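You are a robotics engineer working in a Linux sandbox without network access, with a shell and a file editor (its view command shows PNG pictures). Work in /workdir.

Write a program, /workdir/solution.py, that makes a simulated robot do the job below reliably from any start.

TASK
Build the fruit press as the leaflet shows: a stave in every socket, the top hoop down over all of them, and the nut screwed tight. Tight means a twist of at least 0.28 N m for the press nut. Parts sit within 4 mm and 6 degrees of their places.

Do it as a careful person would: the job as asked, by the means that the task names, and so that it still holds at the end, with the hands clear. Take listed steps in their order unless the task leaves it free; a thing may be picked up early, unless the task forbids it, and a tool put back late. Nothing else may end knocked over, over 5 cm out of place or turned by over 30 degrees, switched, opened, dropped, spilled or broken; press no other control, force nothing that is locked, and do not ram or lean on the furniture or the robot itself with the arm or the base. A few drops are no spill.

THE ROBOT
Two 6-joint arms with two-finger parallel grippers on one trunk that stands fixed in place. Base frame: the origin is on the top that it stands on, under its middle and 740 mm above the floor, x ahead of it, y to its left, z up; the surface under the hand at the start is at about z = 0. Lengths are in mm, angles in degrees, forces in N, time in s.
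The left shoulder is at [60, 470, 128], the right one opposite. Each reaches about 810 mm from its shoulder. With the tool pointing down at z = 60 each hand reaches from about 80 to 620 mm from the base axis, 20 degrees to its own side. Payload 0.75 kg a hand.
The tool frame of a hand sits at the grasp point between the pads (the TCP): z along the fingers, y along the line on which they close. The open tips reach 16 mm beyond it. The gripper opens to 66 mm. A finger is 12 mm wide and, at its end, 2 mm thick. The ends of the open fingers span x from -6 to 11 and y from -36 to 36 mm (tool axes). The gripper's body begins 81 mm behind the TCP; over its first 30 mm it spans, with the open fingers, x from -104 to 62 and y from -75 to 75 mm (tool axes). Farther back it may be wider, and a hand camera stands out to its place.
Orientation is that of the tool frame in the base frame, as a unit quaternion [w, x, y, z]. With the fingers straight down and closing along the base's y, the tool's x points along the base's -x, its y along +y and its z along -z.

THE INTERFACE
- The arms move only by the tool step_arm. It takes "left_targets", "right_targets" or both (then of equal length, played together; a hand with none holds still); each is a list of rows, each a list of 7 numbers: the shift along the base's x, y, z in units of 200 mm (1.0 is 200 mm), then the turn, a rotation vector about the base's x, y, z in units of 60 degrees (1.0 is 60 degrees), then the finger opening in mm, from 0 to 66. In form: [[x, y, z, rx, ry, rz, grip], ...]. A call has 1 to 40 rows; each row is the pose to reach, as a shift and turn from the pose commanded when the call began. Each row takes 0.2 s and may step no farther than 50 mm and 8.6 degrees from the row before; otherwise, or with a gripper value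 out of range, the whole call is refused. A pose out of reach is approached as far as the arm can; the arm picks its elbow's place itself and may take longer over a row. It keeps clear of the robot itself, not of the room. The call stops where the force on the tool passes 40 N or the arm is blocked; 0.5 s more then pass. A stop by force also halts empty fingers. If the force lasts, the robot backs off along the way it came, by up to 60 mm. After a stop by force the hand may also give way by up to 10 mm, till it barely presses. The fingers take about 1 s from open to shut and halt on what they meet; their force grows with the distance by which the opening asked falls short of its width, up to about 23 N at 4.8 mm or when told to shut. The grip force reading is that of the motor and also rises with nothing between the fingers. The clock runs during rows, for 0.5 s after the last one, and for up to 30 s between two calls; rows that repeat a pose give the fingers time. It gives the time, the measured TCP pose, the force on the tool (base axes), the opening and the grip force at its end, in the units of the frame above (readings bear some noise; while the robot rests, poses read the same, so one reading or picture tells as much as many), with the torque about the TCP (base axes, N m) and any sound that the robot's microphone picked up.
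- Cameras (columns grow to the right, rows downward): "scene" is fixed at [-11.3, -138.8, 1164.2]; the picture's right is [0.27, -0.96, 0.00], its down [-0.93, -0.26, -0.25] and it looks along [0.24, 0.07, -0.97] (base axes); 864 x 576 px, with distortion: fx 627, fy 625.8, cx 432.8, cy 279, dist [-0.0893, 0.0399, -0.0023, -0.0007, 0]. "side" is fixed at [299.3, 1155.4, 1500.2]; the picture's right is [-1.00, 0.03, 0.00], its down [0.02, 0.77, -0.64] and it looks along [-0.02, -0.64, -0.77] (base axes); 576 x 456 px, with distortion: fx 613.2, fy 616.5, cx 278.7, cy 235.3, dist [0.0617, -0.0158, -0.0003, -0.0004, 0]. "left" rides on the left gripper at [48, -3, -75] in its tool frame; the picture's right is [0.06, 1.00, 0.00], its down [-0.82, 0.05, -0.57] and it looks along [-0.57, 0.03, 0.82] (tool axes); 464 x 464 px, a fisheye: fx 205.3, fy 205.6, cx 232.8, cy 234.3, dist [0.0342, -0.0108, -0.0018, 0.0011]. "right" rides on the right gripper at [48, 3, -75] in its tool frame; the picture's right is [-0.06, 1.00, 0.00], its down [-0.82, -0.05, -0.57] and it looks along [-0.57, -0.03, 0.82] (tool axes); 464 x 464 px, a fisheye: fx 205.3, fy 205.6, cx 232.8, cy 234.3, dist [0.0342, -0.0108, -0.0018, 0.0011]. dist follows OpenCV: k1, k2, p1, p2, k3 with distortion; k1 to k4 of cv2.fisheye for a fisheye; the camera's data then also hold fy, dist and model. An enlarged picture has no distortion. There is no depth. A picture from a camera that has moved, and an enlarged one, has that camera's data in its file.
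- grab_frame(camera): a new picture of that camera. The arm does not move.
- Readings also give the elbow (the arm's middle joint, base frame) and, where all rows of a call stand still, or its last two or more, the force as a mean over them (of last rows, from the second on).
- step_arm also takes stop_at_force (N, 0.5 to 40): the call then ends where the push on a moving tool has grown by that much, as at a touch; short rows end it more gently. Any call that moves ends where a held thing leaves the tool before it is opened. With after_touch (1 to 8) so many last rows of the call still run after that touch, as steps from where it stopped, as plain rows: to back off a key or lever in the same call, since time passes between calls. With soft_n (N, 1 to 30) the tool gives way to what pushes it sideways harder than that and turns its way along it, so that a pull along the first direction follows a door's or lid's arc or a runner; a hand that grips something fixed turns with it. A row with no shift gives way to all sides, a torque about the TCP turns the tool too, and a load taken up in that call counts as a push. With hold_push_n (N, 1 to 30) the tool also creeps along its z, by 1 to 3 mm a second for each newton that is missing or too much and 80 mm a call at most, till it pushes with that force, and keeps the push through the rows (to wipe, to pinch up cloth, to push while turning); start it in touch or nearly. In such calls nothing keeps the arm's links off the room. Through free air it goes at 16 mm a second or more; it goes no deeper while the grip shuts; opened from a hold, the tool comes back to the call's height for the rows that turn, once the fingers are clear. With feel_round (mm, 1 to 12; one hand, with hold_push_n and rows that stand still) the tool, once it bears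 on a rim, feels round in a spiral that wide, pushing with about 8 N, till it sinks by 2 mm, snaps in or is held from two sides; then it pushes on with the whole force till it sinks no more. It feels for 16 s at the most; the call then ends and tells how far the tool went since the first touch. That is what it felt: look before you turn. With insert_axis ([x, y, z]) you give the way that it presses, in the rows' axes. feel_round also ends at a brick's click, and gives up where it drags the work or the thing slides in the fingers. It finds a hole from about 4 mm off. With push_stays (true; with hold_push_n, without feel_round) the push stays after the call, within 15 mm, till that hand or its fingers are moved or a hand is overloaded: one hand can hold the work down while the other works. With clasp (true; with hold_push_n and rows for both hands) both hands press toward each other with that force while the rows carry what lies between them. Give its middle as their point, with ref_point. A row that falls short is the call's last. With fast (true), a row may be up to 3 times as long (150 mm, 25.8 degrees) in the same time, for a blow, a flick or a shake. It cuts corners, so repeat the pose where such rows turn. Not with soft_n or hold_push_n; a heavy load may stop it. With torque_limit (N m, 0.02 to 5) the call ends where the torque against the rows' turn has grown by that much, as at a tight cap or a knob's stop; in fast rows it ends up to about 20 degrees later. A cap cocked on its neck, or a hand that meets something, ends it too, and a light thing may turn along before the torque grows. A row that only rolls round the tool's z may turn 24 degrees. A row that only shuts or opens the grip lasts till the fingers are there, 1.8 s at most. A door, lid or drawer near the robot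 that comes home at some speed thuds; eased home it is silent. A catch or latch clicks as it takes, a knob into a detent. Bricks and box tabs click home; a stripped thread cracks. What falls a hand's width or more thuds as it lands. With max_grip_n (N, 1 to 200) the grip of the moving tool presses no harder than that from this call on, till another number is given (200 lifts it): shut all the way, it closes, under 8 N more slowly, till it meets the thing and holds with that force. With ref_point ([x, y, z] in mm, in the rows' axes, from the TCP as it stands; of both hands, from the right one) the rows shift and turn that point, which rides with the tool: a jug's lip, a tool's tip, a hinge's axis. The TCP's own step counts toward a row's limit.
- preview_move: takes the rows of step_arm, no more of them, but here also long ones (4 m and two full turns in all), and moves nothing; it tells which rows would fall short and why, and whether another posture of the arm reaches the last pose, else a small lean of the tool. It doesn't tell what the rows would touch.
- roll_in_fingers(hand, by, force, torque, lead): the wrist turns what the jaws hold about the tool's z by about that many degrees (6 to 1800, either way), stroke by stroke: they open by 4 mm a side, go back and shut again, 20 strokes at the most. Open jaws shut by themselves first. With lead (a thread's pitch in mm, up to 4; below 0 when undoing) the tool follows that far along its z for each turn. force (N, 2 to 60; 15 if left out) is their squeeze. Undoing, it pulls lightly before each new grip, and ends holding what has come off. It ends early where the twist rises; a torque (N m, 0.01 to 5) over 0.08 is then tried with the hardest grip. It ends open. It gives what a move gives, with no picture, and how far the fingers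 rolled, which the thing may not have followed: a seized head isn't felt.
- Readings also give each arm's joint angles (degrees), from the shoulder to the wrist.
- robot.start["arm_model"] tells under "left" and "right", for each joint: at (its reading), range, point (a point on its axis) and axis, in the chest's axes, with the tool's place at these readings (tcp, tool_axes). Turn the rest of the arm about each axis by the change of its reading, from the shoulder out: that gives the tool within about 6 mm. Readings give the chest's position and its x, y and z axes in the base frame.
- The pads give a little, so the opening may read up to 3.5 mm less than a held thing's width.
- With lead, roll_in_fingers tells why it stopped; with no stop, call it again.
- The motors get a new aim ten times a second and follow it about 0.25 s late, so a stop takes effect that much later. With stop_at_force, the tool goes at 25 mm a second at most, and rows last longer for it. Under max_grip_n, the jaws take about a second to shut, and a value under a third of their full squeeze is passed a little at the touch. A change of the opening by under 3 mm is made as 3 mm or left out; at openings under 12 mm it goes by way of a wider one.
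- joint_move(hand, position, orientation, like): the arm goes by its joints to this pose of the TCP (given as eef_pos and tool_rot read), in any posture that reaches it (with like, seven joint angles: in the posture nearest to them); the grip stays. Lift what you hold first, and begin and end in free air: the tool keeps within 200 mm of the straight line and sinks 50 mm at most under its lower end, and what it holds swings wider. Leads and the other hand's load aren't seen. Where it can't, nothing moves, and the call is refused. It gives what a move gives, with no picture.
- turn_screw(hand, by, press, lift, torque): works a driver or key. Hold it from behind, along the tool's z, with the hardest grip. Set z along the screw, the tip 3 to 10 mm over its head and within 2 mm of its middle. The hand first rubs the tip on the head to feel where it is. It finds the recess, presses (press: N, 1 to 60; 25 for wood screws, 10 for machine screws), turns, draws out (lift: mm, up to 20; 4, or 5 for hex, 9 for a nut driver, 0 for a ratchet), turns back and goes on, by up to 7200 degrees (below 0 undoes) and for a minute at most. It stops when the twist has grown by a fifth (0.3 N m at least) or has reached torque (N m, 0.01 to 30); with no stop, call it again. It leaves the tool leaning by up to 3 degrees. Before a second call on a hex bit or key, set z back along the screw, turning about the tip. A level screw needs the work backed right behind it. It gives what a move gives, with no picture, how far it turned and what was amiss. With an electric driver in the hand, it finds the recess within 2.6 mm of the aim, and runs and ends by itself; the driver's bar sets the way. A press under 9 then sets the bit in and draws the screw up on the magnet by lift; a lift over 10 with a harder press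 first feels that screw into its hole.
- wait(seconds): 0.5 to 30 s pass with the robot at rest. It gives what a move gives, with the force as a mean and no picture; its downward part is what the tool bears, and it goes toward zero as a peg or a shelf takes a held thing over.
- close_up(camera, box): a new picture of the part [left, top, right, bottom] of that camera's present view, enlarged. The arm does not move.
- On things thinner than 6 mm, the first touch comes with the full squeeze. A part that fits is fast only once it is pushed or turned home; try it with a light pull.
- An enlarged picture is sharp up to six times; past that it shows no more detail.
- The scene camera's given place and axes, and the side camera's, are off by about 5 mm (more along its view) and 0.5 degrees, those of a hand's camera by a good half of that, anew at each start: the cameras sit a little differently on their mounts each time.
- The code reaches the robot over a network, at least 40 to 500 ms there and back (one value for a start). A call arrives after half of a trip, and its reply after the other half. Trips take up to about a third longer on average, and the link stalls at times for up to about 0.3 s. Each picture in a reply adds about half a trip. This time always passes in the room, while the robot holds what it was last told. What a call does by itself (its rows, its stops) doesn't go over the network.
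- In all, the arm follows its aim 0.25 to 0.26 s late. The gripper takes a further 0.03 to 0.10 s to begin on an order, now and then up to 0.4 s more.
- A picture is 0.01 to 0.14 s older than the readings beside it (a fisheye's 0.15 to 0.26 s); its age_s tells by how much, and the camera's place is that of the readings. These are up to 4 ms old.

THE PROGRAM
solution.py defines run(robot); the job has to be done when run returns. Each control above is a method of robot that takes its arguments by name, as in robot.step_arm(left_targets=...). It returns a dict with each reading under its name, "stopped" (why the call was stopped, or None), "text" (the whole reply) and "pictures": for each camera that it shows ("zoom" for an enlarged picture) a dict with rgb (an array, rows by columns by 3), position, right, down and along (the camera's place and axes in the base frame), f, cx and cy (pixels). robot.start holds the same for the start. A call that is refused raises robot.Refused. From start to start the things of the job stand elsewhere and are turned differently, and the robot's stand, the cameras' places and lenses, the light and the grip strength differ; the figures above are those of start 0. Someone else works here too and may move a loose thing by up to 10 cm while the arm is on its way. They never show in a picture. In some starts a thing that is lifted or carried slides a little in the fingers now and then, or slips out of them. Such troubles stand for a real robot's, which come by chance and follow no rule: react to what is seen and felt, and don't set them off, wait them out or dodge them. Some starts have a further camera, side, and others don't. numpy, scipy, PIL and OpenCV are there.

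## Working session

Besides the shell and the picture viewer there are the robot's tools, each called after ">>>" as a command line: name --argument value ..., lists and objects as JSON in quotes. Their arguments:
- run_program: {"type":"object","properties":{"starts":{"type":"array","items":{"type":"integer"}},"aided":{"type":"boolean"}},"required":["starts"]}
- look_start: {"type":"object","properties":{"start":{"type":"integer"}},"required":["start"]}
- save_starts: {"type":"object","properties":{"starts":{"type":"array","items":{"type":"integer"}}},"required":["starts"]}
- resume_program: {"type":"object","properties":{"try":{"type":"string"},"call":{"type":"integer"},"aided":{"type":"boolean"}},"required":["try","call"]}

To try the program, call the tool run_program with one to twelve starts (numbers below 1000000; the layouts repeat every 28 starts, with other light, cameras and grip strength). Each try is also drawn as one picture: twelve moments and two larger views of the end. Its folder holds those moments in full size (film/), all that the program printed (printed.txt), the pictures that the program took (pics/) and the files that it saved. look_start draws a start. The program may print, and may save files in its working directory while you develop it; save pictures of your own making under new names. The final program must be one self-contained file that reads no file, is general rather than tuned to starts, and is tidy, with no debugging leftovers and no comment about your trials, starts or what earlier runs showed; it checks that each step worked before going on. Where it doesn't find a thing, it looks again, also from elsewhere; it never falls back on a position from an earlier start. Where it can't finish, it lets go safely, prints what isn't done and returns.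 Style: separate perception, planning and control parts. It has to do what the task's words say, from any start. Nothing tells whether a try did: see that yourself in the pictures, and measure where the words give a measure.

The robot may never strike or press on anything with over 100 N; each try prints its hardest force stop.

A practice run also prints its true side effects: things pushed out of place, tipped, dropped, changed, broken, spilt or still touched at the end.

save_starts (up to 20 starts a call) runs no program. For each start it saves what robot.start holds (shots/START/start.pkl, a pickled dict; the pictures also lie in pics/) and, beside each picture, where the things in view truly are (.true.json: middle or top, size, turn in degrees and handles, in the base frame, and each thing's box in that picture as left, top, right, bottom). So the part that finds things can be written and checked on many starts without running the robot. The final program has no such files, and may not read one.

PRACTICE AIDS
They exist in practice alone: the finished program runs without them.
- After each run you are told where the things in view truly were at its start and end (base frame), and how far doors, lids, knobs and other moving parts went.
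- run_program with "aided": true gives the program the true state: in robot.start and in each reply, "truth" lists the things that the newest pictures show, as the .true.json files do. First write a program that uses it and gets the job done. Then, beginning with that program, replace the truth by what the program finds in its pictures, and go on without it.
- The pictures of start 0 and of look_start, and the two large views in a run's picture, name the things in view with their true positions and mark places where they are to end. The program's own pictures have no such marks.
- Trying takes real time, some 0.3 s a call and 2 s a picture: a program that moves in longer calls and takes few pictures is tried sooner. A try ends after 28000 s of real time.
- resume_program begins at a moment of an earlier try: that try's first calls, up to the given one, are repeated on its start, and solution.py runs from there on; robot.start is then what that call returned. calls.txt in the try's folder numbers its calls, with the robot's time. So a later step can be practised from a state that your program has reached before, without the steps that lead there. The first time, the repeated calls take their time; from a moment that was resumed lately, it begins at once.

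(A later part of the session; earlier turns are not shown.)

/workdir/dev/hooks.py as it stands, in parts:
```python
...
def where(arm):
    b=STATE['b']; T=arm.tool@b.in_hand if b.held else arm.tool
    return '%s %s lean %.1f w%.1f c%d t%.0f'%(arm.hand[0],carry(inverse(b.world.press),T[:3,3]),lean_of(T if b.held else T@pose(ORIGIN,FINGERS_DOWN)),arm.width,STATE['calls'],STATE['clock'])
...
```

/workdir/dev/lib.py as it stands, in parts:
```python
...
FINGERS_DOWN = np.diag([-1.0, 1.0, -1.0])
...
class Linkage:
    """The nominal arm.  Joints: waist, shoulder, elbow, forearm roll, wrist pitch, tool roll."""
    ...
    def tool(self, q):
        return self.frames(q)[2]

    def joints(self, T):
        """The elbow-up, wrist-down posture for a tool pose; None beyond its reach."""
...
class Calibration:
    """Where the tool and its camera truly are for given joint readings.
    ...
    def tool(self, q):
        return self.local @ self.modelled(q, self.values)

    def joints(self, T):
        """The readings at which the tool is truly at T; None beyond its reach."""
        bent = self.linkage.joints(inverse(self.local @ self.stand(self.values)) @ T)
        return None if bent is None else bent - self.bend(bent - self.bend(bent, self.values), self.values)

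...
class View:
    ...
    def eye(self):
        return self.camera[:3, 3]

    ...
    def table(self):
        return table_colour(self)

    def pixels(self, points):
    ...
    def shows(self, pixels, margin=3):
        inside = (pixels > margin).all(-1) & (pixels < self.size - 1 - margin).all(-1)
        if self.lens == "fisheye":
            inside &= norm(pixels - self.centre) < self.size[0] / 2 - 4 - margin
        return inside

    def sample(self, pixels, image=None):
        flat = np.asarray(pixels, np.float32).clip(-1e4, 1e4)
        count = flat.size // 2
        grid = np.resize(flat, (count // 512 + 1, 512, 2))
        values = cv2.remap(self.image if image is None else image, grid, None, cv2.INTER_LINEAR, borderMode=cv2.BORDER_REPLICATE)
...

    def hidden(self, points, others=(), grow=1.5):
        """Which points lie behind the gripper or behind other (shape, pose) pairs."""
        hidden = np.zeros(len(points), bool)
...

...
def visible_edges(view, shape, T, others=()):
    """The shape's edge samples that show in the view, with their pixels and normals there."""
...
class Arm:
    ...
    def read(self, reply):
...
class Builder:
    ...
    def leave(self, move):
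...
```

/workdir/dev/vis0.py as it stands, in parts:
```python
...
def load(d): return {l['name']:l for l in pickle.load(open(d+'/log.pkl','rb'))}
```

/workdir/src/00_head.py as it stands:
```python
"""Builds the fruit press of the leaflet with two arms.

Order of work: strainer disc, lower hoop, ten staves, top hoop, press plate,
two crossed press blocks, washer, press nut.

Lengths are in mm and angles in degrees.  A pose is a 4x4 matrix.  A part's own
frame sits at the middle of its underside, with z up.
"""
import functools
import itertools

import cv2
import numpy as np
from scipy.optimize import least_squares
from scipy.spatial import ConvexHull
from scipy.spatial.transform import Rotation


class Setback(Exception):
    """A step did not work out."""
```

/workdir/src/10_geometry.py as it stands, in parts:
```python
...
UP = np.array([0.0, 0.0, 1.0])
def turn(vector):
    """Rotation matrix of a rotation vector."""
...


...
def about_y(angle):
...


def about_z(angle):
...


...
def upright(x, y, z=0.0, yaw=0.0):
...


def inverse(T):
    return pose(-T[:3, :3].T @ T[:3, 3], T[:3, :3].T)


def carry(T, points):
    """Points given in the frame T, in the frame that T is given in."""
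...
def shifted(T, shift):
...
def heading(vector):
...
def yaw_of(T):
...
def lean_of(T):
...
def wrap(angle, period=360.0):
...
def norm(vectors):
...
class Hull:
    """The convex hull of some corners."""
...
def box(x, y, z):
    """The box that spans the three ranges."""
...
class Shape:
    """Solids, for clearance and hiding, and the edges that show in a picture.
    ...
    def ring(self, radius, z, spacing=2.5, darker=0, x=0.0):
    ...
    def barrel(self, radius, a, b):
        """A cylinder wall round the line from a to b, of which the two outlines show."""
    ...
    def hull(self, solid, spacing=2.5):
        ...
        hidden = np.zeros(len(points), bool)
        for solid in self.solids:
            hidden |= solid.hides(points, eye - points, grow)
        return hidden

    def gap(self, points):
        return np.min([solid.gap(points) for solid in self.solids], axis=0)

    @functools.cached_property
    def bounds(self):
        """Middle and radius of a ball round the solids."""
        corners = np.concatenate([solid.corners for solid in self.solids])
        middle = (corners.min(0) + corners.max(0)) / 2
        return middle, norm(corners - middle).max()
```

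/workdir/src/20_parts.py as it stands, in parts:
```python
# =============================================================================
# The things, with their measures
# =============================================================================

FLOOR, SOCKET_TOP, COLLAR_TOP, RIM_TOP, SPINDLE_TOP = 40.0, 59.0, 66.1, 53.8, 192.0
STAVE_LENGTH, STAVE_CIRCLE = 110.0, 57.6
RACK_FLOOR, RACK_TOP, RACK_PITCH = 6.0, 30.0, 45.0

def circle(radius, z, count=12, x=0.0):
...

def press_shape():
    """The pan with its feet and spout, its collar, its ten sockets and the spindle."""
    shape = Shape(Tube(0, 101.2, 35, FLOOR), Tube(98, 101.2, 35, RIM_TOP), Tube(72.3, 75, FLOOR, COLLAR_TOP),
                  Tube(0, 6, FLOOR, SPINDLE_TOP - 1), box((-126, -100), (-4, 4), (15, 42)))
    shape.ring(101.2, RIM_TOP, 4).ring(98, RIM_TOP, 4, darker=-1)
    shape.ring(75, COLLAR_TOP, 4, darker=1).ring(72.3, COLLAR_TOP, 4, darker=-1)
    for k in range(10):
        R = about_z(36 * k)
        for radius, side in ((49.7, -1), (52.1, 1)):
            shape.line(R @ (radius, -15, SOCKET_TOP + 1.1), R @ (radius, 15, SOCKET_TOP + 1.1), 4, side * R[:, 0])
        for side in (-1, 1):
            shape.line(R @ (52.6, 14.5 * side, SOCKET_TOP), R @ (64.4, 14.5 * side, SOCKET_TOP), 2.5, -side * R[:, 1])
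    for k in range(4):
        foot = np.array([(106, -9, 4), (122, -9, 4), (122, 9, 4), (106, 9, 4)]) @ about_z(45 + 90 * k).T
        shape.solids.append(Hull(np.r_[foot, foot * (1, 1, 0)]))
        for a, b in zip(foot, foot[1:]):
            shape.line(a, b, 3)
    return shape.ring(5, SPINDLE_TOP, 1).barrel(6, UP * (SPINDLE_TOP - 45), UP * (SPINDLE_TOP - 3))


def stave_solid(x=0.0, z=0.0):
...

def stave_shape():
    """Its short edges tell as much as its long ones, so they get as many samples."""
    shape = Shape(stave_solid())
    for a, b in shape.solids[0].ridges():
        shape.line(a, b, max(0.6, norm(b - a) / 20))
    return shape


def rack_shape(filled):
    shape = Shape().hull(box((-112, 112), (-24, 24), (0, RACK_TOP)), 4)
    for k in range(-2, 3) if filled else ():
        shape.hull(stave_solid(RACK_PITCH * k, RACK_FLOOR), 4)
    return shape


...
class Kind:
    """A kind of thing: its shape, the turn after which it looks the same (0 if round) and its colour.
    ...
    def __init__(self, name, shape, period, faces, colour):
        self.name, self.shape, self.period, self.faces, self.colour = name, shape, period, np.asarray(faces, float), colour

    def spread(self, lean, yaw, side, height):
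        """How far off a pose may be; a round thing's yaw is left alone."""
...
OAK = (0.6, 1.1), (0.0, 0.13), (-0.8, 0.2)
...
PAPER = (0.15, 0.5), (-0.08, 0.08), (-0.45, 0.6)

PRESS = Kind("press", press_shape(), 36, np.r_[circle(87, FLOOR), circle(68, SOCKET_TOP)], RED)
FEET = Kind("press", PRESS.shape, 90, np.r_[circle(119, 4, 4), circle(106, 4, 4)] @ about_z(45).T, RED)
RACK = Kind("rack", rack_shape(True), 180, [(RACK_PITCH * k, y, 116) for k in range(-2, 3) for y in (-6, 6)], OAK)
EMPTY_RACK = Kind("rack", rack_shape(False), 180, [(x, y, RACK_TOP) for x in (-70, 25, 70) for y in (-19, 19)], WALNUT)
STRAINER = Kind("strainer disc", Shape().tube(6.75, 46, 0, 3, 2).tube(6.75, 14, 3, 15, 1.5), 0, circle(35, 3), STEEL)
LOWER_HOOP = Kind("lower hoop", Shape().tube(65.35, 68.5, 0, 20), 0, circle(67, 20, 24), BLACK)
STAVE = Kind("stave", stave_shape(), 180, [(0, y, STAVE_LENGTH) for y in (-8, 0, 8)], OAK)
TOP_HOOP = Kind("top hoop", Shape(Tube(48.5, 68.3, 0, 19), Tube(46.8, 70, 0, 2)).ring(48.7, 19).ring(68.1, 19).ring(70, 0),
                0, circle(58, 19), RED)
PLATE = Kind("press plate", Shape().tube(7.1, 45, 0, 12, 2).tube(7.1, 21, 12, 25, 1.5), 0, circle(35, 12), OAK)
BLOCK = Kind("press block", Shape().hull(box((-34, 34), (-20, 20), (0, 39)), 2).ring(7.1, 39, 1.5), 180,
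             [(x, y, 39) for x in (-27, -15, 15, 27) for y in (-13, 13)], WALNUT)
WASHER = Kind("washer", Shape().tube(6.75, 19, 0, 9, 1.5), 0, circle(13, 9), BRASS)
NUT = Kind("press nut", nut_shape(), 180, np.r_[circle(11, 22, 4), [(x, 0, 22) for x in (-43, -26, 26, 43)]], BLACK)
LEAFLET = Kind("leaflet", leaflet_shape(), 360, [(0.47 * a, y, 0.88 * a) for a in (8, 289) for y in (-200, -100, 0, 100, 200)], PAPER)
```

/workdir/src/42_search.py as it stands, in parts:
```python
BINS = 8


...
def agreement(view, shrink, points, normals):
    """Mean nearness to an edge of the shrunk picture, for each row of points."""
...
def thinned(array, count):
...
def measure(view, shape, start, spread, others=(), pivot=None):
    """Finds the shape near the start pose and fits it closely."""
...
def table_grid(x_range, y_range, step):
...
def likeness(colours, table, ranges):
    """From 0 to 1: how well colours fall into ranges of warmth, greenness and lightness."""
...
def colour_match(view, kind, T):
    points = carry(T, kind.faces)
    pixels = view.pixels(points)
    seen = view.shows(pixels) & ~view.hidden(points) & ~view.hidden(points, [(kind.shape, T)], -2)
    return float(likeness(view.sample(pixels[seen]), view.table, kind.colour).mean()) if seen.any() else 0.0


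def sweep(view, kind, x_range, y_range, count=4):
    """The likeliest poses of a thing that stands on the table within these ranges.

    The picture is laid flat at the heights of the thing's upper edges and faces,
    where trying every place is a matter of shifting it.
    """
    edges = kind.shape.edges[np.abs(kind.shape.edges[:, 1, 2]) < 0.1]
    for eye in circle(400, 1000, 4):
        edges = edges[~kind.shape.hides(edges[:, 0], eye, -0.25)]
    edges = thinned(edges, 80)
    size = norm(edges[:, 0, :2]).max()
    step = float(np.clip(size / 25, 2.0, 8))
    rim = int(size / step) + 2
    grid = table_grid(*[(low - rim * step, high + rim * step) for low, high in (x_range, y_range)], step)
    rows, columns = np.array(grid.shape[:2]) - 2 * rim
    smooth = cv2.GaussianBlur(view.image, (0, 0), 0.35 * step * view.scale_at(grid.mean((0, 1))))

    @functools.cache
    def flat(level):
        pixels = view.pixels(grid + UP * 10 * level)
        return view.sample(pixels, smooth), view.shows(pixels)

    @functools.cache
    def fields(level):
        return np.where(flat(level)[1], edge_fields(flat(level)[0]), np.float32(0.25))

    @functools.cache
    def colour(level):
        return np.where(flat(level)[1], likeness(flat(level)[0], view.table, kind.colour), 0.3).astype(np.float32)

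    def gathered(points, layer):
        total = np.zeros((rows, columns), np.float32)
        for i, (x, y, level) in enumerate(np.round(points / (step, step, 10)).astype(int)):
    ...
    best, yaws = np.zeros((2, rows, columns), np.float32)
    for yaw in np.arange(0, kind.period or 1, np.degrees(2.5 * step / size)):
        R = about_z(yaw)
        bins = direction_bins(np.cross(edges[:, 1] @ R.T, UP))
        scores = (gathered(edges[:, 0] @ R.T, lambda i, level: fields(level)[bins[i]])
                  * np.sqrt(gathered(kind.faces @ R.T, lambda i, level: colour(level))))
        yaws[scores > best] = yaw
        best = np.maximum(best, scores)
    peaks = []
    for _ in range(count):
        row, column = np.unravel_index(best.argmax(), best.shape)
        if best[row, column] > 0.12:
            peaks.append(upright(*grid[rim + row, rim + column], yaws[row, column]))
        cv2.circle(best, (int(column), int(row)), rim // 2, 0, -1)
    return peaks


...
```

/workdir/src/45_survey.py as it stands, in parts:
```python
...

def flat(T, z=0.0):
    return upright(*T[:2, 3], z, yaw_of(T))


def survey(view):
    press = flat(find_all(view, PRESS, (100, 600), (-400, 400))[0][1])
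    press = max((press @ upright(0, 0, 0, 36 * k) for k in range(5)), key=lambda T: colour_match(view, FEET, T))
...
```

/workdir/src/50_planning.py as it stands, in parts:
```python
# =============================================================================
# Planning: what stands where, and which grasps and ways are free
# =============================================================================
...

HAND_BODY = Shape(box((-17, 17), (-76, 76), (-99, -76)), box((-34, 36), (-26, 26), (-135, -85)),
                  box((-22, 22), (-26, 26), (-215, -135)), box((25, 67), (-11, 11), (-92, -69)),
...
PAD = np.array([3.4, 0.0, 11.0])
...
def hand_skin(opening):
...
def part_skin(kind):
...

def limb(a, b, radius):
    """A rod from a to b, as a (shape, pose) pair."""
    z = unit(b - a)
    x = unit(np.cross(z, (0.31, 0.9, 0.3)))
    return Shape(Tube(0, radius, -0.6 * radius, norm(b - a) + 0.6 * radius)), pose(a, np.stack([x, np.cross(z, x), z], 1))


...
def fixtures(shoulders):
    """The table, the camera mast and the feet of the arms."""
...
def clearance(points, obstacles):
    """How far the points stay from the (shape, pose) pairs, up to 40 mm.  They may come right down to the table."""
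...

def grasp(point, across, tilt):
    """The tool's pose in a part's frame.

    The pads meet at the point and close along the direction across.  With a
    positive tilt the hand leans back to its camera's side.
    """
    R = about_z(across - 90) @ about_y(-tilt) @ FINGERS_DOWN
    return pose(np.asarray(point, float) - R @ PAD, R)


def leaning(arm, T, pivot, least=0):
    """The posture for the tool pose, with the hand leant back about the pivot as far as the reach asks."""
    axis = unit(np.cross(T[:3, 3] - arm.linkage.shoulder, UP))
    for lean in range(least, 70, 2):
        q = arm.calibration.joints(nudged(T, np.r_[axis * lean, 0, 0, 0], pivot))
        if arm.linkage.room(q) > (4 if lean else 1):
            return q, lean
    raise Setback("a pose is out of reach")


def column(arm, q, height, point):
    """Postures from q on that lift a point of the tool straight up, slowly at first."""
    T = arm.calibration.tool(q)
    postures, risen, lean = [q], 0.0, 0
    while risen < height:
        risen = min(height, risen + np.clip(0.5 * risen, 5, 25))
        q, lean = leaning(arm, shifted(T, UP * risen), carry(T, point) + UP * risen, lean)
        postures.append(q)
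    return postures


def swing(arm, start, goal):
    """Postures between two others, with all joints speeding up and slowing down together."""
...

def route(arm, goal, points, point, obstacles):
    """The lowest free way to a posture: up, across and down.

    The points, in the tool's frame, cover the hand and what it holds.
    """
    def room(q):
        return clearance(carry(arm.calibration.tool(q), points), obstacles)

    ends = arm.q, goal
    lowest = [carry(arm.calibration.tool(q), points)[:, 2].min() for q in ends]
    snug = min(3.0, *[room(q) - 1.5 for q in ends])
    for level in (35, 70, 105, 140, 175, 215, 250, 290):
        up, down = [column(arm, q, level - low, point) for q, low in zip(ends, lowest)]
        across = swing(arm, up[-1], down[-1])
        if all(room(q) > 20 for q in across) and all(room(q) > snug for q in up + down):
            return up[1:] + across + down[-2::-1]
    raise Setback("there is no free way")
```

View /workdir/v/a.png

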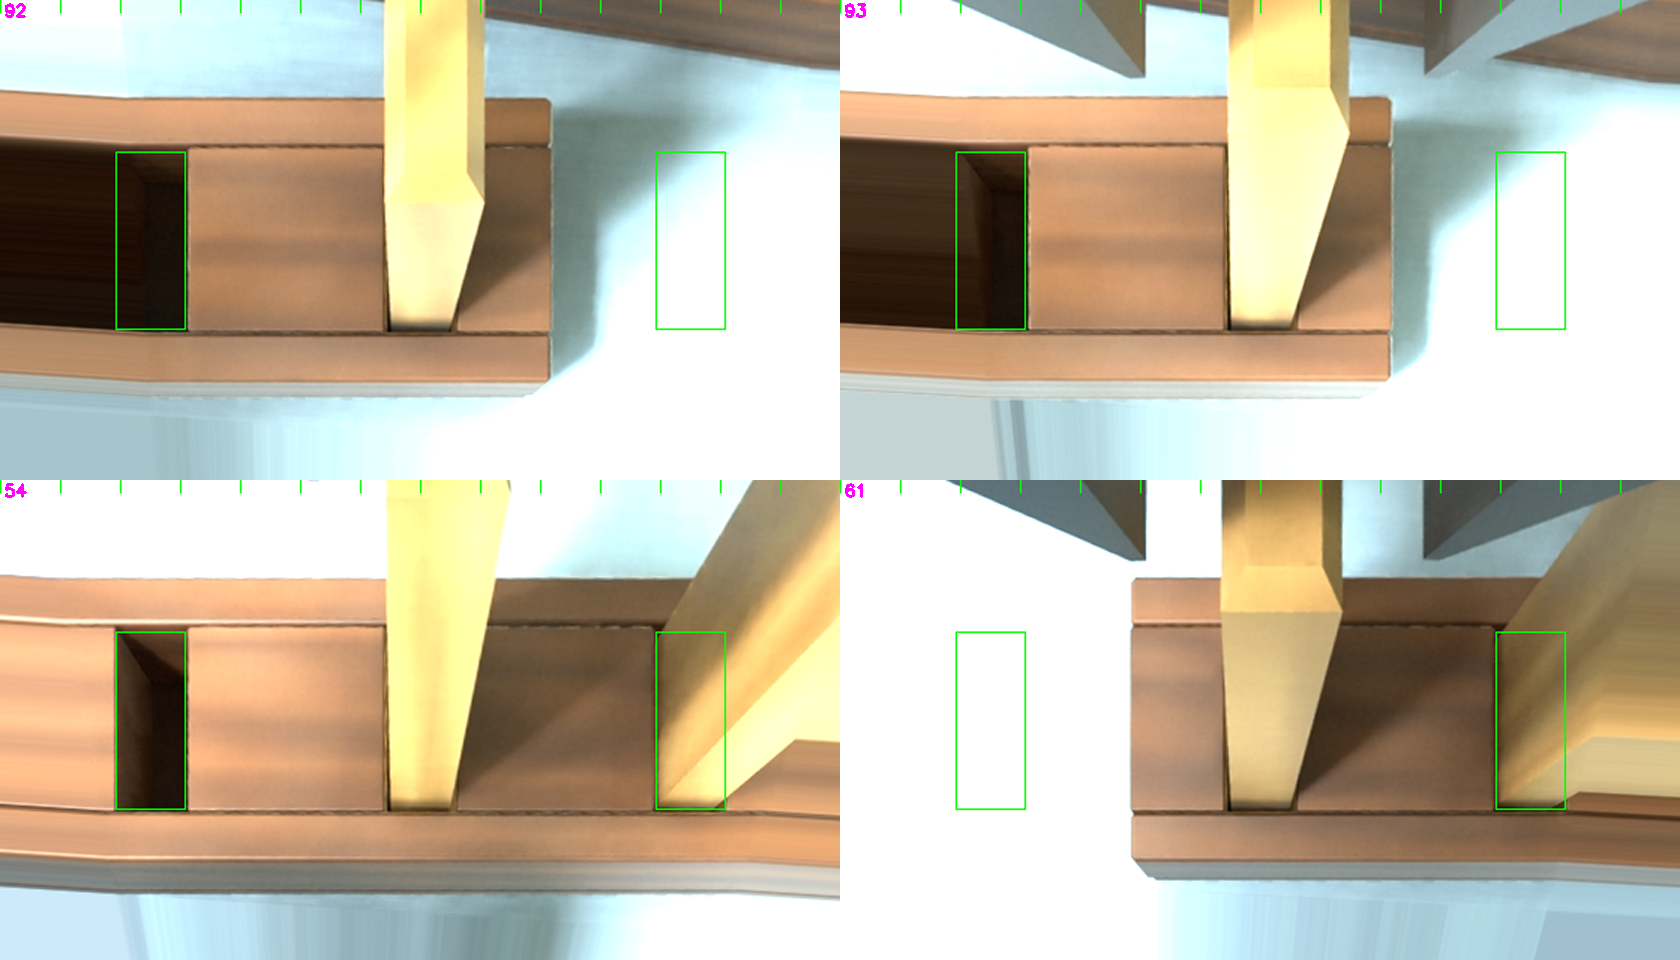

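```bash
cd /workdir; cp -r src /workdir/dev/src_run012
python3 - <<'EOF'
import re
p='src/00_head.py'; s=open(p).read()
s=s.replace("import functools\n","import collections\nimport functools\n")
open(p,'w').write(s)

p='src/20_parts.py'; s=open(p).read()
s=s.replace('''def stave_shape():
    """Its short edges tell as much as its long ones, so they get as many samples."""
    shape = Shape(stave_solid())
''','''def stave_shape(T=np.eye(4)):
    """Its short edges tell as much as its long ones, so they get as many samples."""
    shape = Shape(Hull(carry(T, stave_solid().corners)))
''')
s=s.replace('''    shape = Shape().hull(box((-112, 112), (-24, 24), (0, RACK_TOP)), 4)
    for k in range(-2, 3) if filled else ():
        shape.hull(stave_solid(RACK_PITCH * k, RACK_FLOOR), 4)
    return shape
''','''    shape = Shape().hull(box((-111.8, 111.8), (-23.3, 23.3), (0, RACK_TOP)), 4)
    for x in RACK_SLOTS:
        if filled:
            shape.hull(stave_solid(x, RACK_FLOOR), 4)
        else:
            rim = np.array([(x - 6, -15.2), (x + 6, -15.2), (x + 6, 15.2), (x - 6, 15.2)])
            for a, b in zip(rim, np.roll(rim, 1, 0)):
                shape.line((*a, RACK_TOP), (*b, RACK_TOP))
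    return shape
''')
s=s.replace("RACK_FLOOR, RACK_TOP, RACK_PITCH = 6.0, 30.0, 45.0","RACK_FLOOR, RACK_TOP, RACK_SLOTS = 6.0, 30.0, (-90, -45, 0, 45, 90)\nTHREAD_START, NUT_SEAT = 179.0, 167.0")
s=s.replace("[(RACK_PITCH * k, y, 116) for k in range(-2, 3) for y in (-6, 6)]","[(x, y, 116) for x in RACK_SLOTS for y in (-6, 6)]")
s=s.replace('''        self.name, self.shape, self.period, self.faces, self.colour = name, shape, period, np.asarray(faces, float), colour
''','''        self.name, self.shape, self.period, self.colour = name, shape, period, colour
        self.faces = np.asarray(faces, float)
''')
s=s.replace('''[(0.47 * a, y, 0.88 * a) for a in (8, 289) for y in (-200, -100, 0, 100, 200)], PAPER)''','''
               [(0.47 * a, y, 0.88 * a) for a in (8, 80, 150, 220, 289) for y in (-202, -100, 0, 100, 202)], PAPER)''').replace("360, \n","360,\n")
s+='''

def fallen_stave(rotation, height):
    """A stave that lies on the table as a kind of its own, and the stave's pose in that kind's frame."""
    rest = pose((-STAVE_LENGTH / 2, 0, height / 2), about_y(90) @ rotation)
    return Kind("stave", stave_shape(rest), 180, [(x, 0, height) for x in range(-45, 46, 15)], OAK), rest


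FALLEN = {STAVE: [fallen_stave(np.eye(3), 10), fallen_stave(about_z(90), 28)]}
STOCK = (PRESS, RACK, RACK, LEAFLET, TOP_HOOP, LOWER_HOOP, PLATE, STRAINER, BLOCK, BLOCK, NUT, WASHER)
'''
open(p,'w').write(s)

p='src/10_geometry.py'; s=open(p).read()
s=s.replace('''def inverse(T):''','''def flat(T, z=0.0):
    """The upright pose nearest to T, at the height z."""
    return upright(*T[:2, 3], z, yaw_of(T))


def inverse(T):''')
s=s.replace('''    @functools.cached_property
    def bounds(self):
        """Middle and radius of a ball round the solids."""
        corners = np.concatenate([solid.corners for solid in self.solids])
        middle = (corners.min(0) + corners.max(0)) / 2
        return middle, norm(corners - middle).max()
''','''    @functools.cached_property
    def corners(self):
        return np.concatenate([solid.corners for solid in self.solids])

    @functools.cached_property
    def bounds(self):
        """Middle and radius of a ball round the solids."""
        middle = (self.corners.min(0) + self.corners.max(0)) / 2
        return middle, norm(self.corners - middle).max()

    def frame(self, margin):
        """Points round the shape, a margin wide of it."""
        return np.concatenate([self.corners + step for step in margin * np.r_[np.eye(3)[:2], -np.eye(3)[:2]]])
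''')
open(p,'w').write(s)

p='src/42_search.py'; s=open(p).read()
s=s.replace('''BINS = 8
''','''# =============================================================================
# Perception: finding things
# =============================================================================

BINS = 8
SEEN, SURE = 0.5, 0.75
''')
s=s.replace('''    seen = view.shows(pixels) & ~view.hidden(points) & ~view.hidden(points, [(kind.shape, T)], -2)
    return float(likeness(view.sample(pixels[seen]), view.table, kind.colour).mean()) if seen.any() else 0.0
''','''    seen = view.shows(pixels) & ~view.hidden(points)
    return float(np.where(seen, likeness(view.sample(pixels), view.table, kind.colour), 0.3).mean())
''')
s=s.replace('''def sweep(view, kind, x_range, y_range, count=4):
    """The likeliest poses of a thing that stands on the table within these ranges.
''','''def sweep(view, kind, area):
    """Likely poses of a thing that stands on the table within the area's x and y ranges, the likeliest first.
''').replace("for low, high in (x_range, y_range)]","for low, high in area]").replace("    def flat(level):","    def laid(level):").replace("flat(level)","laid(level)")
s=s[:s.index("    peaks = []")]+'''    while best.max() > 0.12:
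        row, column = np.unravel_index(best.argmax(), best.shape)
        yield upright(*grid[rim + row, rim + column], yaws[row, column])
        cv2.circle(best, (int(column), int(row)), rim // 2, 0, -1)


def candidates(view, kind, area, possible=lambda T: True):
    """Possible poses at which the picture may show such a thing on the table, the surest first."""
    poses = itertools.islice(filter(possible, itertools.islice(sweep(view, kind, area), 40)), 5)
    fits = [measure(view, kind.shape, T, (0.4, 0.4, 3, 3, 3, 3)) for T in poses]
    scores = [fit.support * np.sqrt(colour_match(view, kind, fit.pose)) for fit in fits]
    return [fits[i].pose for i in np.argsort(scores)[::-1] if scores[i] > 0.15]


def fit_press(view, start, spread, yaws):
    """Fits the press by its round rims first, and then by its sockets and feet at the best of these yaws."""
    def worth(T):
        edges, _, normals = visible_edges(view, PRESS.shape, T)
        return agreement(view, 1.5, carry(T, edges[:, 0]), normals) + 0.05 * colour_match(view, FEET, T)

    pivot = carry(start, (0, 0, 60))
    T = measure(view, RIMS, start, (*spread[:2], 0.01, *spread[3:]), pivot=pivot).pose
    T = max((T @ upright(0, 0, 0, yaw) for yaw in yaws), key=worth)
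    return measure(view, PRESS.shape, T, (0.7, 0.7, 1, 1.5, 1.5, 3), pivot=pivot)


def confirm(view, enlarge, kind, start, lean=0.6, others=()):
    """The pose near the start at which an enlarged picture shows the thing, or None."""
    close = enlarge(carry(start, kind.shape.frame(10)))
    close.table = view.table
    if kind is PRESS:
        fit = fit_press(close, start, kind.spread(lean, 2, 2, 6), np.arange(-90, 90, 1.5))
    else:
        fit = measure(close, kind.shape, start, kind.spread(lean, 2, 2 + lean / 2, 6), others)
    return fit.pose if fit.support > 0.55 and fit.count > 40 and colour_match(close, kind, fit.pose) > 0.15 else None
'''
open(p,'w').write(s)

p='src/20_parts.py'; s=open(p).read()
s=s.replace('''def press_shape():
    """The pan with its feet and spout, its collar, its ten sockets and the spindle."""
''','''def press_rims():
    """The pan with its spout, the collar and the spindle."""
''')
s=s.replace('''    shape.ring(75, COLLAR_TOP, 4, darker=1).ring(72.3, COLLAR_TOP, 4, darker=-1)
    for k in range(10):''','''    shape.ring(75, COLLAR_TOP, 4, darker=1).ring(72.3, COLLAR_TOP, 4, darker=-1)
    return shape.ring(5, SPINDLE_TOP, 1).barrel(6, UP * (SPINDLE_TOP - 45), UP * (SPINDLE_TOP - 3))


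def press_shape():
    """The whole base, with its ten sockets and four feet."""
    shape = press_rims()
    for k in range(10):''')
s=s.replace('''            shape.line(a, b, 3)
    return shape.ring(5, SPINDLE_TOP, 1).barrel(6, UP * (SPINDLE_TOP - 45), UP * (SPINDLE_TOP - 3))
''','''            shape.line(a, b, 3)
    return shape
''')
s=s.replace('''PRESS = Kind("press",''','''RIMS = press_rims()
PRESS = Kind("press",''')
open(p,'w').write(s)

p='src/50_planning.py'; s=open(p).read()
s=s.replace("# Planning: what stands where, and which grasps and ways are free","# Planning: free ways for an arm")
s=s.replace("box((-17, 17), (-76, 76), (-99, -76))","box((-21, 21), (-77, 77), (-99, -74))")
s=s.replace('''def limb(a, b, radius):''','''@functools.cache
def footprint(kind):
    """The room on the table that a thing keeps from others."""
    outline = part_skin(kind) * (1, 1, 0)
    return Shape(Hull(thinned_hull(outline, -300) + thinned_hull(outline, 300)))


def limb(a, b, radius):''').replace('''    outline = part_skin(kind) * (1, 1, 0)
    return Shape(Hull(thinned_hull(outline, -300) + thinned_hull(outline, 300)))
''','''    points = part_skin(kind)[:, :2]
    if kind is PRESS:
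        points = circle(101, 0, 24)[:, :2]
    return Shape(Hull([(*point, z) for point in points[ConvexHull(points).vertices] for z in (-300, 300)]))
''')
a=s.index("def grasp(point"); b=s.index("def leaning(")
s=s[:a]+s[b:]
s=s.replace('''    """Postures from q on that lift a point of the tool straight up, slowly at first."""''','''    """Postures from q on that lift a point of the tool straight up, slowly at first, as far as the arm can."""''')
s=s.replace('''        q, lean = leaning(arm, shifted(T, UP * risen), carry(T, point) + UP * risen, lean)
        postures.append(q)
''','''        try:
            q, lean = leaning(arm, shifted(T, UP * risen), carry(T, point) + UP * risen, lean)
        except Setback:
            break
        postures.append(q)
''')
a=s.index("def route(")
s=s[:a]+'''def route(arm, goal, points, point, obstacles):
    """The lowest free way to a posture: up, across and down.

    The points, in the tool's frame, cover the hand and what it holds.
    """
    def room(postures):
        return min(clearance(carry(arm.calibration.tool(q), points), obstacles) for q in postures)

    ends = arm.q, goal
    lowest = [carry(arm.calibration.tool(q), points)[:, 2].min() for q in ends]
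    snug = min(3.0, room(ends) - 1.5)
    ways = []
    for level in (65, 105, 140, 175, 215, 250, 290):
        up, down = [column(arm, q, level - low, point) for q, low in zip(ends, lowest)]
        across = swing(arm, up[-1], down[-1])
        ways.append((min(room(across) - 20, room(up + down) - snug), room(across), up[1:] + across + down[-2::-1]))
        if ways[-1][0] > 0:
            return ways[-1][2]
    _, gap, way = max(ways, key=lambda way: min(way[1], 25) + way[0])
    if gap < 3:
        raise Setback("there is no free way")
    return way


def overlook(arm, point, tilt=0, roll=0, side=0):
    """The posture in which the fingers point at a place from 200 mm higher up."""
    R = (about_z(heading(point - arm.linkage.shoulder)) @ turn((side, 0, 0)) @ about_y(-tilt) @ about_z(roll)
         @ FINGERS_DOWN)
    return leaning(arm, pose(point + R[:, 2] * 200 / R[2, 2], R), point)[0]


def spanner(arm, nut, height, roll=0.0):
    """The posture with the fingers' ends astride the nut's axis, at a height over its underside, and its lean."""
    point = nut[:3, 3] + UP * height
    R = about_z(heading(point - arm.linkage.shoulder)) @ FINGERS_DOWN
    q, lean = leaning(arm, pose(point - R @ (0, 0, 6), R), point)
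    return np.r_[q[:5], roll], lean
'''
open(p,'w').write(s)
EOF
rm src/45_survey.py
cat > src/52_moves.py <<'EOF'
# =============================================================================
# Planning: what stands where, and which arm takes it how
# =============================================================================

RELAY_COST = 10.0


class Grasp:
    """A way to hold a part, width thick there, with the opening to come with.

    The pads meet at the point and close along the direction across.  With a
    positive tilt the hand leans back to its camera's side.
    """

    def __init__(self, point, width, gape, across, tilt):
        R = about_z(across - 90) @ about_y(-tilt) @ FINGERS_DOWN
        self.tool = pose(np.asarray(point, float) - R @ PAD, R)
        self.width, self.gape, self.release = width, gape, width + 8
        self.cost = abs(tilt - 5) / (12 if tilt >= 0 else 8)


def grasps(point, width, gape, sides, tilts):
    return [Grasp(point, width, gape, across, tilt) for across in sides for tilt in tilts]


GRASPS = {
    STRAINER: grasps((0, 0, 10.5), 28, 56, [90], (0, 10, 20, 30)),
    LOWER_HOOP: grasps((67, 0, 12), 3.2, 28, [0, 180], (0, 10, 20, 30, 40)),
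    STAVE: grasps((0, 0, STAVE_LENGTH - 11), 10, 26, [0], (-50, -20, -10, 0, 10, 20, 30, 40, 50))
    + grasps((0, 0, STAVE_LENGTH - 7), 28, 44, [90], (20, 35))
    + grasps((2, 0, STAVE_LENGTH - 11), 28, 46, [90], (-60, -50))
    + grasps((-2, 0, STAVE_LENGTH - 11), 28, 46, [90], (50, 60)),
    TOP_HOOP: grasps((58.4, 0, 10), 20, 46, [0, 180], (0, 10, 20, 30, 40)),
    PLATE: grasps((0, 0, 20), 42, 66, [90], (0, 10, 20, 30)),
    BLOCK: grasps((0, 0, 31), 40, 66, [90], (-20, -10, 0, 10, 20, 30, 40)),
    WASHER: grasps((0, 0, 6.5), 38, 62, [90], (0, 10, 20, 30)),
    NUT: grasps((0, 0, 13), 32, 60, [90], (-10, 0, 10, 20, 30)),
}


class Thing:
    """A thing with its pose, if that is known, and the seat that it is at, if any."""

    def __init__(self, kind, seat=None):
        self.kind, self.seat, self.pose = kind, seat, None
        self.fitted = False
        self.last_place = np.zeros(3)
        self.dropped = False

    def lose(self):
        self.last_place = self.last_place if self.pose is None else self.pose[:3, 3]
        self.pose, self.seat = None, None


class Seat:
    """A place for a part on the press or a rack, or else on the table.  From the height entry on, its way down is guided."""

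    def __init__(self, kind, base, offset, entry=0.0):
        self.kind, self.base, self.offset = kind, base, offset
        self.depth = entry - offset[2, 3]
        self.on_spindle = entry == SPINDLE_TOP
        self.period = 0 if kind is NUT or not base else kind.period

    @property
    def pose(self):
        return self.base.pose @ self.offset if self.base else self.offset

    def misfit(self, T):
        """How far a pose is off this seat: above 1 it does not sit properly."""
        off = inverse(self.pose) @ T
        yaw = wrap(yaw_of(off), self.period) if self.period else 0
        side = norm(carry(off, self.kind.shape.bounds[0])[:2])
        return max(side / 4, abs(off[2, 3]) / 4.5, lean_of(off) / (4.5 if self.kind is STAVE else 3), abs(yaw) / 3.5)

    def holds(self, T):
        """Whether a part at this pose has passed the entry."""
        off = inverse(self.pose) @ T
        return norm(off[:2, 3]) < 5 and off[2, 3] < max(self.depth - 5, 2.5)


def leaflet_steps(press):
    """The seats, step by step."""
    def seat(kind, z, entry=SPINDLE_TOP, yaw=0.0, radius=0.0):
        return Seat(kind, press, upright(0, 0, z, yaw) @ upright(radius, 0), entry)

    staves = [seat(STAVE, FLOOR, SOCKET_TOP + 2, 36 * k, STAVE_CIRCLE) for k in range(-2, 8)]
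    return [[seat(STRAINER, FLOOR)], [seat(LOWER_HOOP, 62, COLLAR_TOP + 1)], staves[:5], staves[5:],
            [seat(TOP_HOOP, 134.5, FLOOR + STAVE_LENGTH)], [seat(PLATE, 55)], [seat(BLOCK, 80, yaw=90)], [seat(BLOCK, 119)],
            [seat(WASHER, 158)], [seat(NUT, THREAD_START)]]


class World:
    """What is known of the things on the table."""

    def __init__(self, arms):
        self.arms = arms
        self.fixed = fixtures([arm.linkage.shoulder for arm in arms])
        self.things = [Thing(kind) for kind in STOCK]
        self.press = self.things[0]
        self.steps = leaflet_steps(self.press)
        self.seats = [seat for step in self.steps for seat in step]
        self.mishaps = collections.Counter()

    def place(self, thing, T):
        """Notes where a thing stands.  A rack that is newly found brings its staves."""
        thing.pose = T
        if thing.kind is RACK:
            thing.kind = EMPTY_RACK
            for x in RACK_SLOTS:
                self.seats.append(Seat(STAVE, thing, upright(x, 0, RACK_FLOOR), RACK_TOP))
                self.things.append(Thing(STAVE, self.seats[-1]))
        for other in self.things:
            if other.seat and other.seat.base is thing:
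                other.pose = other.seat.pose

    def known(self, *without):
        return [thing for thing in self.things if thing.pose is not None and thing not in without]

    def standing(self, *without):
        return [(thing.kind.shape, thing.pose) for thing in self.known(*without)]

    def obstacles(self, *without):
        return self.fixed + self.standing(*without)

    def has_room(self, kind, T):
        """Whether a thing could stand there beside those that are known."""
        taken = [(footprint(thing.kind), thing.pose) for thing in self.known()]
        return clearance(carry(T, np.r_[thinned(part_skin(kind), 200), [UP]]), self.fixed + taken) > -8

    def occupant(self, seat):
        return next((thing for thing in self.things if thing.seat is seat), None)

    def filled(self, seat):
        return any(thing.seat is seat and thing.fitted for thing in self.things)

    def vacant(self, kind):
        return [seat for seat in self.seats if seat.kind is kind and not self.occupant(seat)]


class Stance:
    """One way to have a part in the hand at some place: its pose, turned as suits the arm, and how far short the hand stops."""

    def __init__(self, cost=np.inf, T=None, drop=0.0):
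        self.cost, self.pose, self.drop = cost, T, drop


def strain(arm, T):
    """How awkward a tool pose is for the arm."""
    q = arm.calibration.joints(T) if T[2, 2] < -0.3 else None
    room = arm.linkage.room(q)
    return np.inf if room < 3 else 20 / room + (q[3] / 50) ** 2 + (q[5] / 100) ** 2


def best_stance(arm, poses, G, rise, opening, obstacles, drops=(0,)):
    """The easiest stance with the tool at G in a part at one of the poses, from which it can go straight up by rise."""
    strains = [strain(arm, T @ G) for T in poses]
    strains = [max(low, strain(arm, shifted(T @ G, UP * rise))) if low < np.inf else low for low, T in zip(strains, poses)]
    points, best = hand_skin(opening), Stance()
    for i in np.argsort(strains):
        for drop in drops:
            if strains[i] + drop / 25 >= best.cost:
                break
            gap = clearance(carry(shifted(poses[i] @ G, UP * drop), points), obstacles)
            cost = strains[i] + drop / 25 + max(0, 7 - gap) ** 2 / 8
            if gap > 1.5 and cost < best.cost:
                best = Stance(cost, poses[i], drop)
    return best


def turned(T, period):
    return [T @ upright(0, 0, 0, yaw) for yaw in np.arange(0, 360, period or 15)]


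def takings(world, thing, T):
    """For each arm and grasp, the stance in which to take a part from the pose T."""
    obstacles, poses = world.obstacles(thing), turned(T, thing.kind.period)
    if thing.kind is STAVE:
        poses += [U @ pose(UP * STAVE_LENGTH, about_y(180)) for U in poses]
    return {(arm, grasp): best_stance(arm, poses, grasp.tool, 35, grasp.gape, obstacles)
            for arm in world.arms for grasp in GRASPS[thing.kind]}


def leaving(arm, seat, G, opening, obstacles):
    """The stance in which to leave a part at a seat.  Along a guide it may slide the last of the way by itself."""
    drops = np.arange(0, max(min(seat.depth - 9, 75), 5) + 1, 6 if seat.depth > 30 else 2.5) if seat.base else (0,)
    return best_stance(arm, turned(seat.pose, seat.period), G, max(35, seat.depth + 10), opening, obstacles, drops)


def leavings(world, seat, *without):
    """For each arm and grasp, the stance in which to leave a part at a seat."""
    obstacles = world.obstacles(world.occupant(seat), *without)
    return {(arm, grasp): leaving(arm, seat, grasp.tool, grasp.release, obstacles)
            for arm in world.arms for grasp in GRASPS[seat.kind]}


class Move:
    """The cheapest way to carry a thing to a seat with one arm and one grasp."""

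    def __init__(self, world, thing, seat, takes, leaves):
        costs = {way: way[1].cost + takes[way].cost + leaves[way].cost + 2 * world.mishaps[way] for way in takes}
        self.arm, self.grasp = way = min(costs, key=costs.get)
        self.thing, self.seat, self.cost, self.take, self.leave = thing, seat, costs[way], takes[way], leaves[way]


def spare_seats(world, thing, worth):
    """Free places where a part can be set down to be taken anew; on the table, those of the greatest worth."""
    if thing.kind is STAVE:
        return world.vacant(STAVE)
    return table_seats(world, thing, worth)


def table_seats(world, thing, worth):
    spots = table_grid((110, 600), (-480, 481), 30).reshape(-1, 3)
    radius, obstacles = thing.kind.shape.bounds[1], world.obstacles(thing)
    probe = np.r_[circle(radius, 12, 24), circle(radius / 2, 12)]
    free = (spot for spot in sorted(spots, key=worth, reverse=True) if clearance(spot + probe, obstacles) > 19.9)
    return [Seat(thing.kind, None, pose(spot)) for spot in itertools.islice(free, 0, 12, 2)]


def relay(world, thing, seat, takes, leaves):
    """The first of the cheapest two moves that bring a thing to a seat by way of another place, and their cost."""
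    shoulders = [min(stances, key=lambda way: stances[way].cost)[0].linkage.shoulder for stances in (takes, leaves)]
    options = [(None, np.inf)]
    for station in spare_seats(world, thing, lambda spot: -sum(abs(norm((spot - s)[:2]) - 380) ** 3 for s in shoulders)):
        first = Move(world, thing, station, takes, leavings(world, station, thing))
        if station is not seat and first.cost < np.inf:
            second = Move(world, thing, seat, takings(world, thing, first.leave.pose), leaves)
            options.append((first, first.cost + second.cost + RELAY_COST / 2))
    return min(options, key=lambda option: option[1])


def loose_takings(world, seats):
    """The takings of the parts that could fill these seats; one that sits badly in one of them comes alone."""
    loose = [thing for thing in world.known() if thing.kind is seats[0].kind and not thing.fitted]
    if not loose:
        raise Setback(f"no {seats[0].kind.name} is to be seen")
    return {thing: takings(world, thing, thing.pose) for thing in [t for t in loose if t.seat in seats] or loose}


def direct_move(world, seat, takes, leaves):
    return min((Move(world, thing, seat, takes[thing], leaves) for thing in takes), key=lambda move: move.cost)


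def hardest(world, seats):
    """The seat to fill next: the hardest, while there is most choice of parts and of places to hand them over."""
    if len(seats) == 1:
        return seats[0]
    takes = loose_takings(world, seats)
    return max(seats, key=lambda seat: direct_move(world, seat, takes, leavings(world, seat)).cost)


def next_move(world, seat):
    """The move that brings a part to the seat, or else the first of two."""
    takes, leaves = loose_takings(world, [seat]), leavings(world, seat)
    move = direct_move(world, seat, takes, leaves)
    options = [(move, move.cost)]
    if move.cost > RELAY_COST:
        thing = min(takes, key=lambda thing: min(stance.cost + way[1].cost for way, stance in takes[thing].items()))
        options.append(relay(world, thing, seat, takes[thing], leaves))
    move, cost = min(options, key=lambda option: option[1])
    if cost == np.inf:
        raise Setback(f"no arm can bring the {seat.kind.name} to its place")
    return move
EOF
cat > dev/tplan.py <<'EOF'
from fitgeo import *; import pickle,json,glob,time
OUT={**pickle.load(open('/tmp/find_0.pkl','rb'))[2],**pickle.load(open('/tmp/find_14.pkl','rb'))[2]}
class FA:
    def __init__(s,hand,y,rng=None):
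        s.hand=hand; s.linkage=Linkage([60,y,128]); s.calibration=Calibration(s.linkage,np.eye(4))
        if rng is not None: s.calibration.values[:6]+=rng.normal(size=6)*1.7
def mkworld(s,rng=None):
    tr=json.load(open(glob.glob('/workdir/shots/%d/pics/*scene*.true.json'%(s%28))[0]))['things']; s%=28
    w=World([FA('left',470,rng),FA('right',-470,rng)]); st=[t for t in tr if t['name']=='oak stave']; rk=[st[2],st[7]]
    for th in list(w.things):
        k=th.kind; m=[t for t in tr if t['name']==k.name]
        if k is RACK: t=rk.pop()
        elif m: t=m[0]; tr.remove(t)
        else:
            T=flat(OUT[s,k.name][0][1]); w.place(th,upright(*T[:2,3]) if k is PRESS else T); continue
        w.place(th,upright(*t['centre'][:2],0,t['yaw']))
    return w
def tilt(g): G=g.tool; return '%s%d'%('w' if g.width==28 and g.gape<50 else '',round(np.sign(-G[2,0])*-np.degrees(np.arccos(-G[2,2]))))
def do(w,seat):
    line=''
    for k in range(4):
        try: m=next_move(w,seat)
        except Setback as e: return line+' FAIL'
        line+=' %s%s:%.0f'%(m.arm.hand[0].upper(),tilt(m.grasp),m.cost)+('d%d'%m.leave.drop if m.leave.drop else ''); m.thing.pose=m.leave.pose; m.thing.seat=m.seat
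        if m.seat is seat: m.thing.fitted=True; return line
    return line+' LOOP'
if __name__=='__main__':
  for s in map(int,sys.argv[1:]):
    w=mkworld(s,np.random.default_rng(s) if s>=28 else None); line='%2d'%s; t0=time.time()
    for step in w.steps:
        line+=' |'+step[0].kind.name.split()[-1][:2]; left=list(step)
        while left:
            seat=hardest(w,left); left.remove(seat); line+=do(w,seat)+(',' if left else '')
    print(line,'%.0fs'%(time.time()-t0),flush=True)
EOF
python3 dev/build.py; cd dev; export OMP_NUM_THREADS=1; (timeout 560 python3 tplan.py $(seq 0 13) > /tmp/p0.txt 2>&1 &  timeout 560 python3 tplan.py $(seq 14 27) > /tmp/p1.txt 2>&1; wait); cat /tmp/p0.txt /tmp/p1.txt
```

```text
 0 |di R-20:6d60 |ho L-30:5d5 |st Lw-20:3, R-40:6, L-10:2, L-10:2, L-10:2 |st L-10:3, L0:2, L0:2, L-10:2, L-10:2 |ho R-10:2 |pl L-10:5d60 |bl L-10:4d24 |bl R-30:7 |wa L-10:2d6 |nu L-10:2 44s
 1 |di L-30:5d12 |ho L-30:5d5 |st R-20:3, R-20:4, L-10:2, L-10:1, L-10:1 |st L-10:3, L0:2, L0:2, L-10:2, L-10:2 |ho R-10:2 |pl L-10:5d60 |bl R-20:5d30 |bl R-30:8 |wa L-10:2d6 |nu L-10:2 41s
 2 |di R-10:5d66 |ho L-30:5d5 |st R-30:4, R-30:4d5, L-20:4, L-10:2, L-10:2 |st L-30:5, L-20:3, L0:2, L-10:2, L-10:2 |ho R0:2 |pl R-10:5d60 |bl R-10:4d24 |bl R-20:6 |wa R-20:3d6 |nu FAIL 45s
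 3 |di R-10:5d66 |ho L-30:5d5 |st Lw-20:4, R-30:4d5, L-20:3, L-10:2, L-10:2 |st R-30:5, L-10:3, L0:2, L0:2, L-10:2 |ho R0:2 |pl R-10:4d60 |bl R-10:4d24 |bl R0:3 |wa L-20:3d6 |nu L-20:4 49s
 4 |di R-20:8d60 |ho L-30:5d5 |st Lw-35:5d2, R-40:6, L-20:4, L-10:2, L-10:2 |st L-30:5, L-20:3, L0:2, L-10:2, L-10:2 |ho R0:2 |pl R-10:5d60 |bl R-20:5d30 |bl R-20:5 |wa R-10:3d6 |nu L-20:5 39s
 5 |di R0:4d66 |ho L-30:5d5 |st R-10:2, R-10:2, R-10:2, R-10:2, R-10:2 |st R-30:4, R-30:5d5, R-30:4d5, R-30:4, R-30:4d5 |ho R0:2 |pl R0:4d60 |bl R0:3d18 |bl R0:3 |wa R-20:3d6 |nu L-10:2 R0:2 47s
 6 |di L-10:4d66 |ho L-30:6d5 |st L-10:2, L-10:3, L-10:2, L0:2, L-10:2 |st L0:2, L0:2, L0:2, L0:2, L-10:2 |ho R-20:4 |pl R-30:8d72 |bl R-40:9d42 |bl FAIL |wa L-10:1 |nu L0:2 43s
 7 |di R-30:5d12 |ho L-30:5d5 |st R-10:2, R-10:2, R-20:3, L-10:2, L-10:2 |st L-30:6, L-20:3, L0:2, L-10:2, L-10:2 |ho R0:2 |pl R-10:4d60 |bl R-10:4d24 |bl R-10:5 |wa L-20:3d6 |nu L-20:4 46s
 8 |di R0:4d66 |ho L-30:5d5 |st R-20:3, R-20:3, R-20:3, L-20:3, L-10:2 |st R-30:5, L-30:4, L0:3, L-20:3, L-10:2 |ho R0:2 |pl R0:4d60 |bl R0:3d18 |bl R0:3 |wa L-20:5d6 |nu L-30:5 49s
 9 |di R-10:5d66 |ho L-30:6d5 |st R-10:2, R-10:2, R-10:2, R-10:2, R-10:2 |st R-30:6, R-40:7d10, Lw-35:6d12, Lw-35:7d12, L-30:6d5 |ho R0:1 |pl R0:4d60 |bl R0:3d18 |bl R0:2 |wa R-20:3d6 |nu L0:1 R-10:2 43s
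10 |di R0:4d66 |ho L-30:5d5 |st R-30:4, R-30:4, R-30:5d5, L-20:3, L-10:3 |st R-40:6, L-10:5, L-30:4, L-10:3, R-40:8d10 |ho R0:2 |pl R0:4d60 |bl R-10:3d24 |bl R0:2 |wa R-10:2d6 |nu L-30:7 40s
11 |di L-30:4d12 |ho L-30:6d5 |st Lw-35:5d2, R-40:6, L-20:4, L-10:2, L-10:2 |st L-30:5, L-20:3, L0:2, L-10:2, L-10:2 |ho R-10:2 |pl R-10:5d60 |bl R-20:4d30 |bl R-20:6 |wa L-10:6d6 |nu R-20:3 39s
14 |di L-10:4d66 |ho L-30:5d5 |st Lw-20:3, R-40:6, L-10:2, L0:2, L-10:2 |st L-10:3, L0:2, L0:2, L-10:2, L0:2 |ho R-10:2 |pl R-20:6d66 |bl R-20:6d30 |bl R0:2 L-10:3 |wa L-10:2d6 |nu L-10:3 45s
15 |di L-30:4d12 |ho L-30:5d5 |st Rw-20:5, R-10:4, R-20:4, L-20:3, L-10:2 |st R-40:6, L-20:4, L-10:3, L-20:3, L-10:3 |ho R0:2 |pl FAIL |bl R-10:3d24 |bl R-10:3 |wa L-20:6d6 |nu L-30:5 55s
16 |di L-10:4d66 |ho L-30:6d5 |st L0:2, L0:2, L0:2, L0:2, L-10:2 |st L0:2, L0:2, L0:2, L0:2, L-10:2 |ho L-40:6 |pl R0:1 L-10:4d60 |bl L0:3d18 |bl L-30:5 |wa L0:2d6 |nu L0:2 42s
17 |di R0:4d66 |ho L-30:5d5 |st L-10:2, R-10:2, R-10:2, R-10:2, R-10:3 |st R-40:6, L-30:4, L0:3, L-20:3, L-10:3 |ho R0:2 |pl R-10:4d60 |bl R0:3d18 |bl R-20:4 |wa R-20:3d6 |nu L-30:7 52s
18 |di L-10:4d66 |ho L-30:5d5 |st Lw-20:3, Lw-20:6d12, L-10:2, L0:2, L-10:2 |st L-10:3, L0:2, L0:2, L-10:2, L-10:2 |ho R-10:2 |pl R-20:7d66 |bl R-20:6d30 |bl R-40:9 |wa L-10:2d6 |nu L-10:2 42s
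19 |di L-30:5d12 |ho L-30:6d5 |st Lw-20:3, L-10:2, L-10:2, L0:2, L-10:1 |st L0:2, L-10:2, L0:2, L-10:2, L0:2 |ho R-10:2 |pl L-10:4d60 |bl L-10:3d24 |bl R-40:9 |wa L0:2d6 |nu L0:3 47s
20 |di R-10:4d66 |ho L-30:5d5 |st R-30:4, R-30:5d5, L-20:3, L-10:2, L-10:2 |st L-30:5, L-10:3, L0:2, L0:2, L-10:2 |ho R0:2 |pl R-10:5d60 |bl R-10:4d24 |bl R-20:4 |wa L-10:4d6 |nu L-20:4 44s
21 |di L-30:5d12 |ho L-30:5d5 |st Lw-20:3, Lw-20:6d12, L-10:2, L0:2, L-10:2 |st L-10:3, L0:2, L0:2, L-10:2, L0:2 |ho FAIL |pl FAIL |bl R-20:6d18 |bl R-40:9 |wa L-10:2d6 |nu L-10:2 44s
22 |di R-30:6d12 |ho L-30:5d5 |st Lw-20:3, R-40:6, L-10:2, L-10:2, L-10:2 |st L-10:3, L0:2, L0:2, L-10:2, L-10:2 |ho R-10:2 |pl L-10:4d60 |bl R20:9d30 |bl FAIL |wa L-10:2 |nu L-10:2 43s
23 |di R0:4d66 |ho L-30:5d5 |st L-20:3, R-10:3, R-20:3, R-20:3, R-30:4d5 |st R-40:6, Lw-20:5d12, L-30:5, L-20:4, L-20:3 |ho R0:2 |pl R-10:4d60 |bl R-10:3d24 |bl R0:2 |wa R-30:5d6 |nu L0:2 R-10:2 52s
24 |di L-10:4d66 |ho L-30:6d5 |st Lw-20:2, L0:2, L0:2, L0:2, L0:2 |st L0:2, L0:2, L0:2, L0:2, L0:2 |ho R-30:6 |pl L-10:5d60 |bl L0:3d18 |bl R0:2 L-10:2 |wa FAIL |nu L0:2 44s
25 |di L-30:5d12 |ho L-30:5d5 |st Lw-20:3, Lw-20:6d12, L-10:2, L-10:2, L-10:2 |st L-10:3, L0:2, L0:2, L-10:2, L0:2 |ho R-10:2 |pl R-20:6d66 |bl R-20:6d30 |bl R0:2 L-10:3 |wa L-10:2d6 |nu L-10:2 50s
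```

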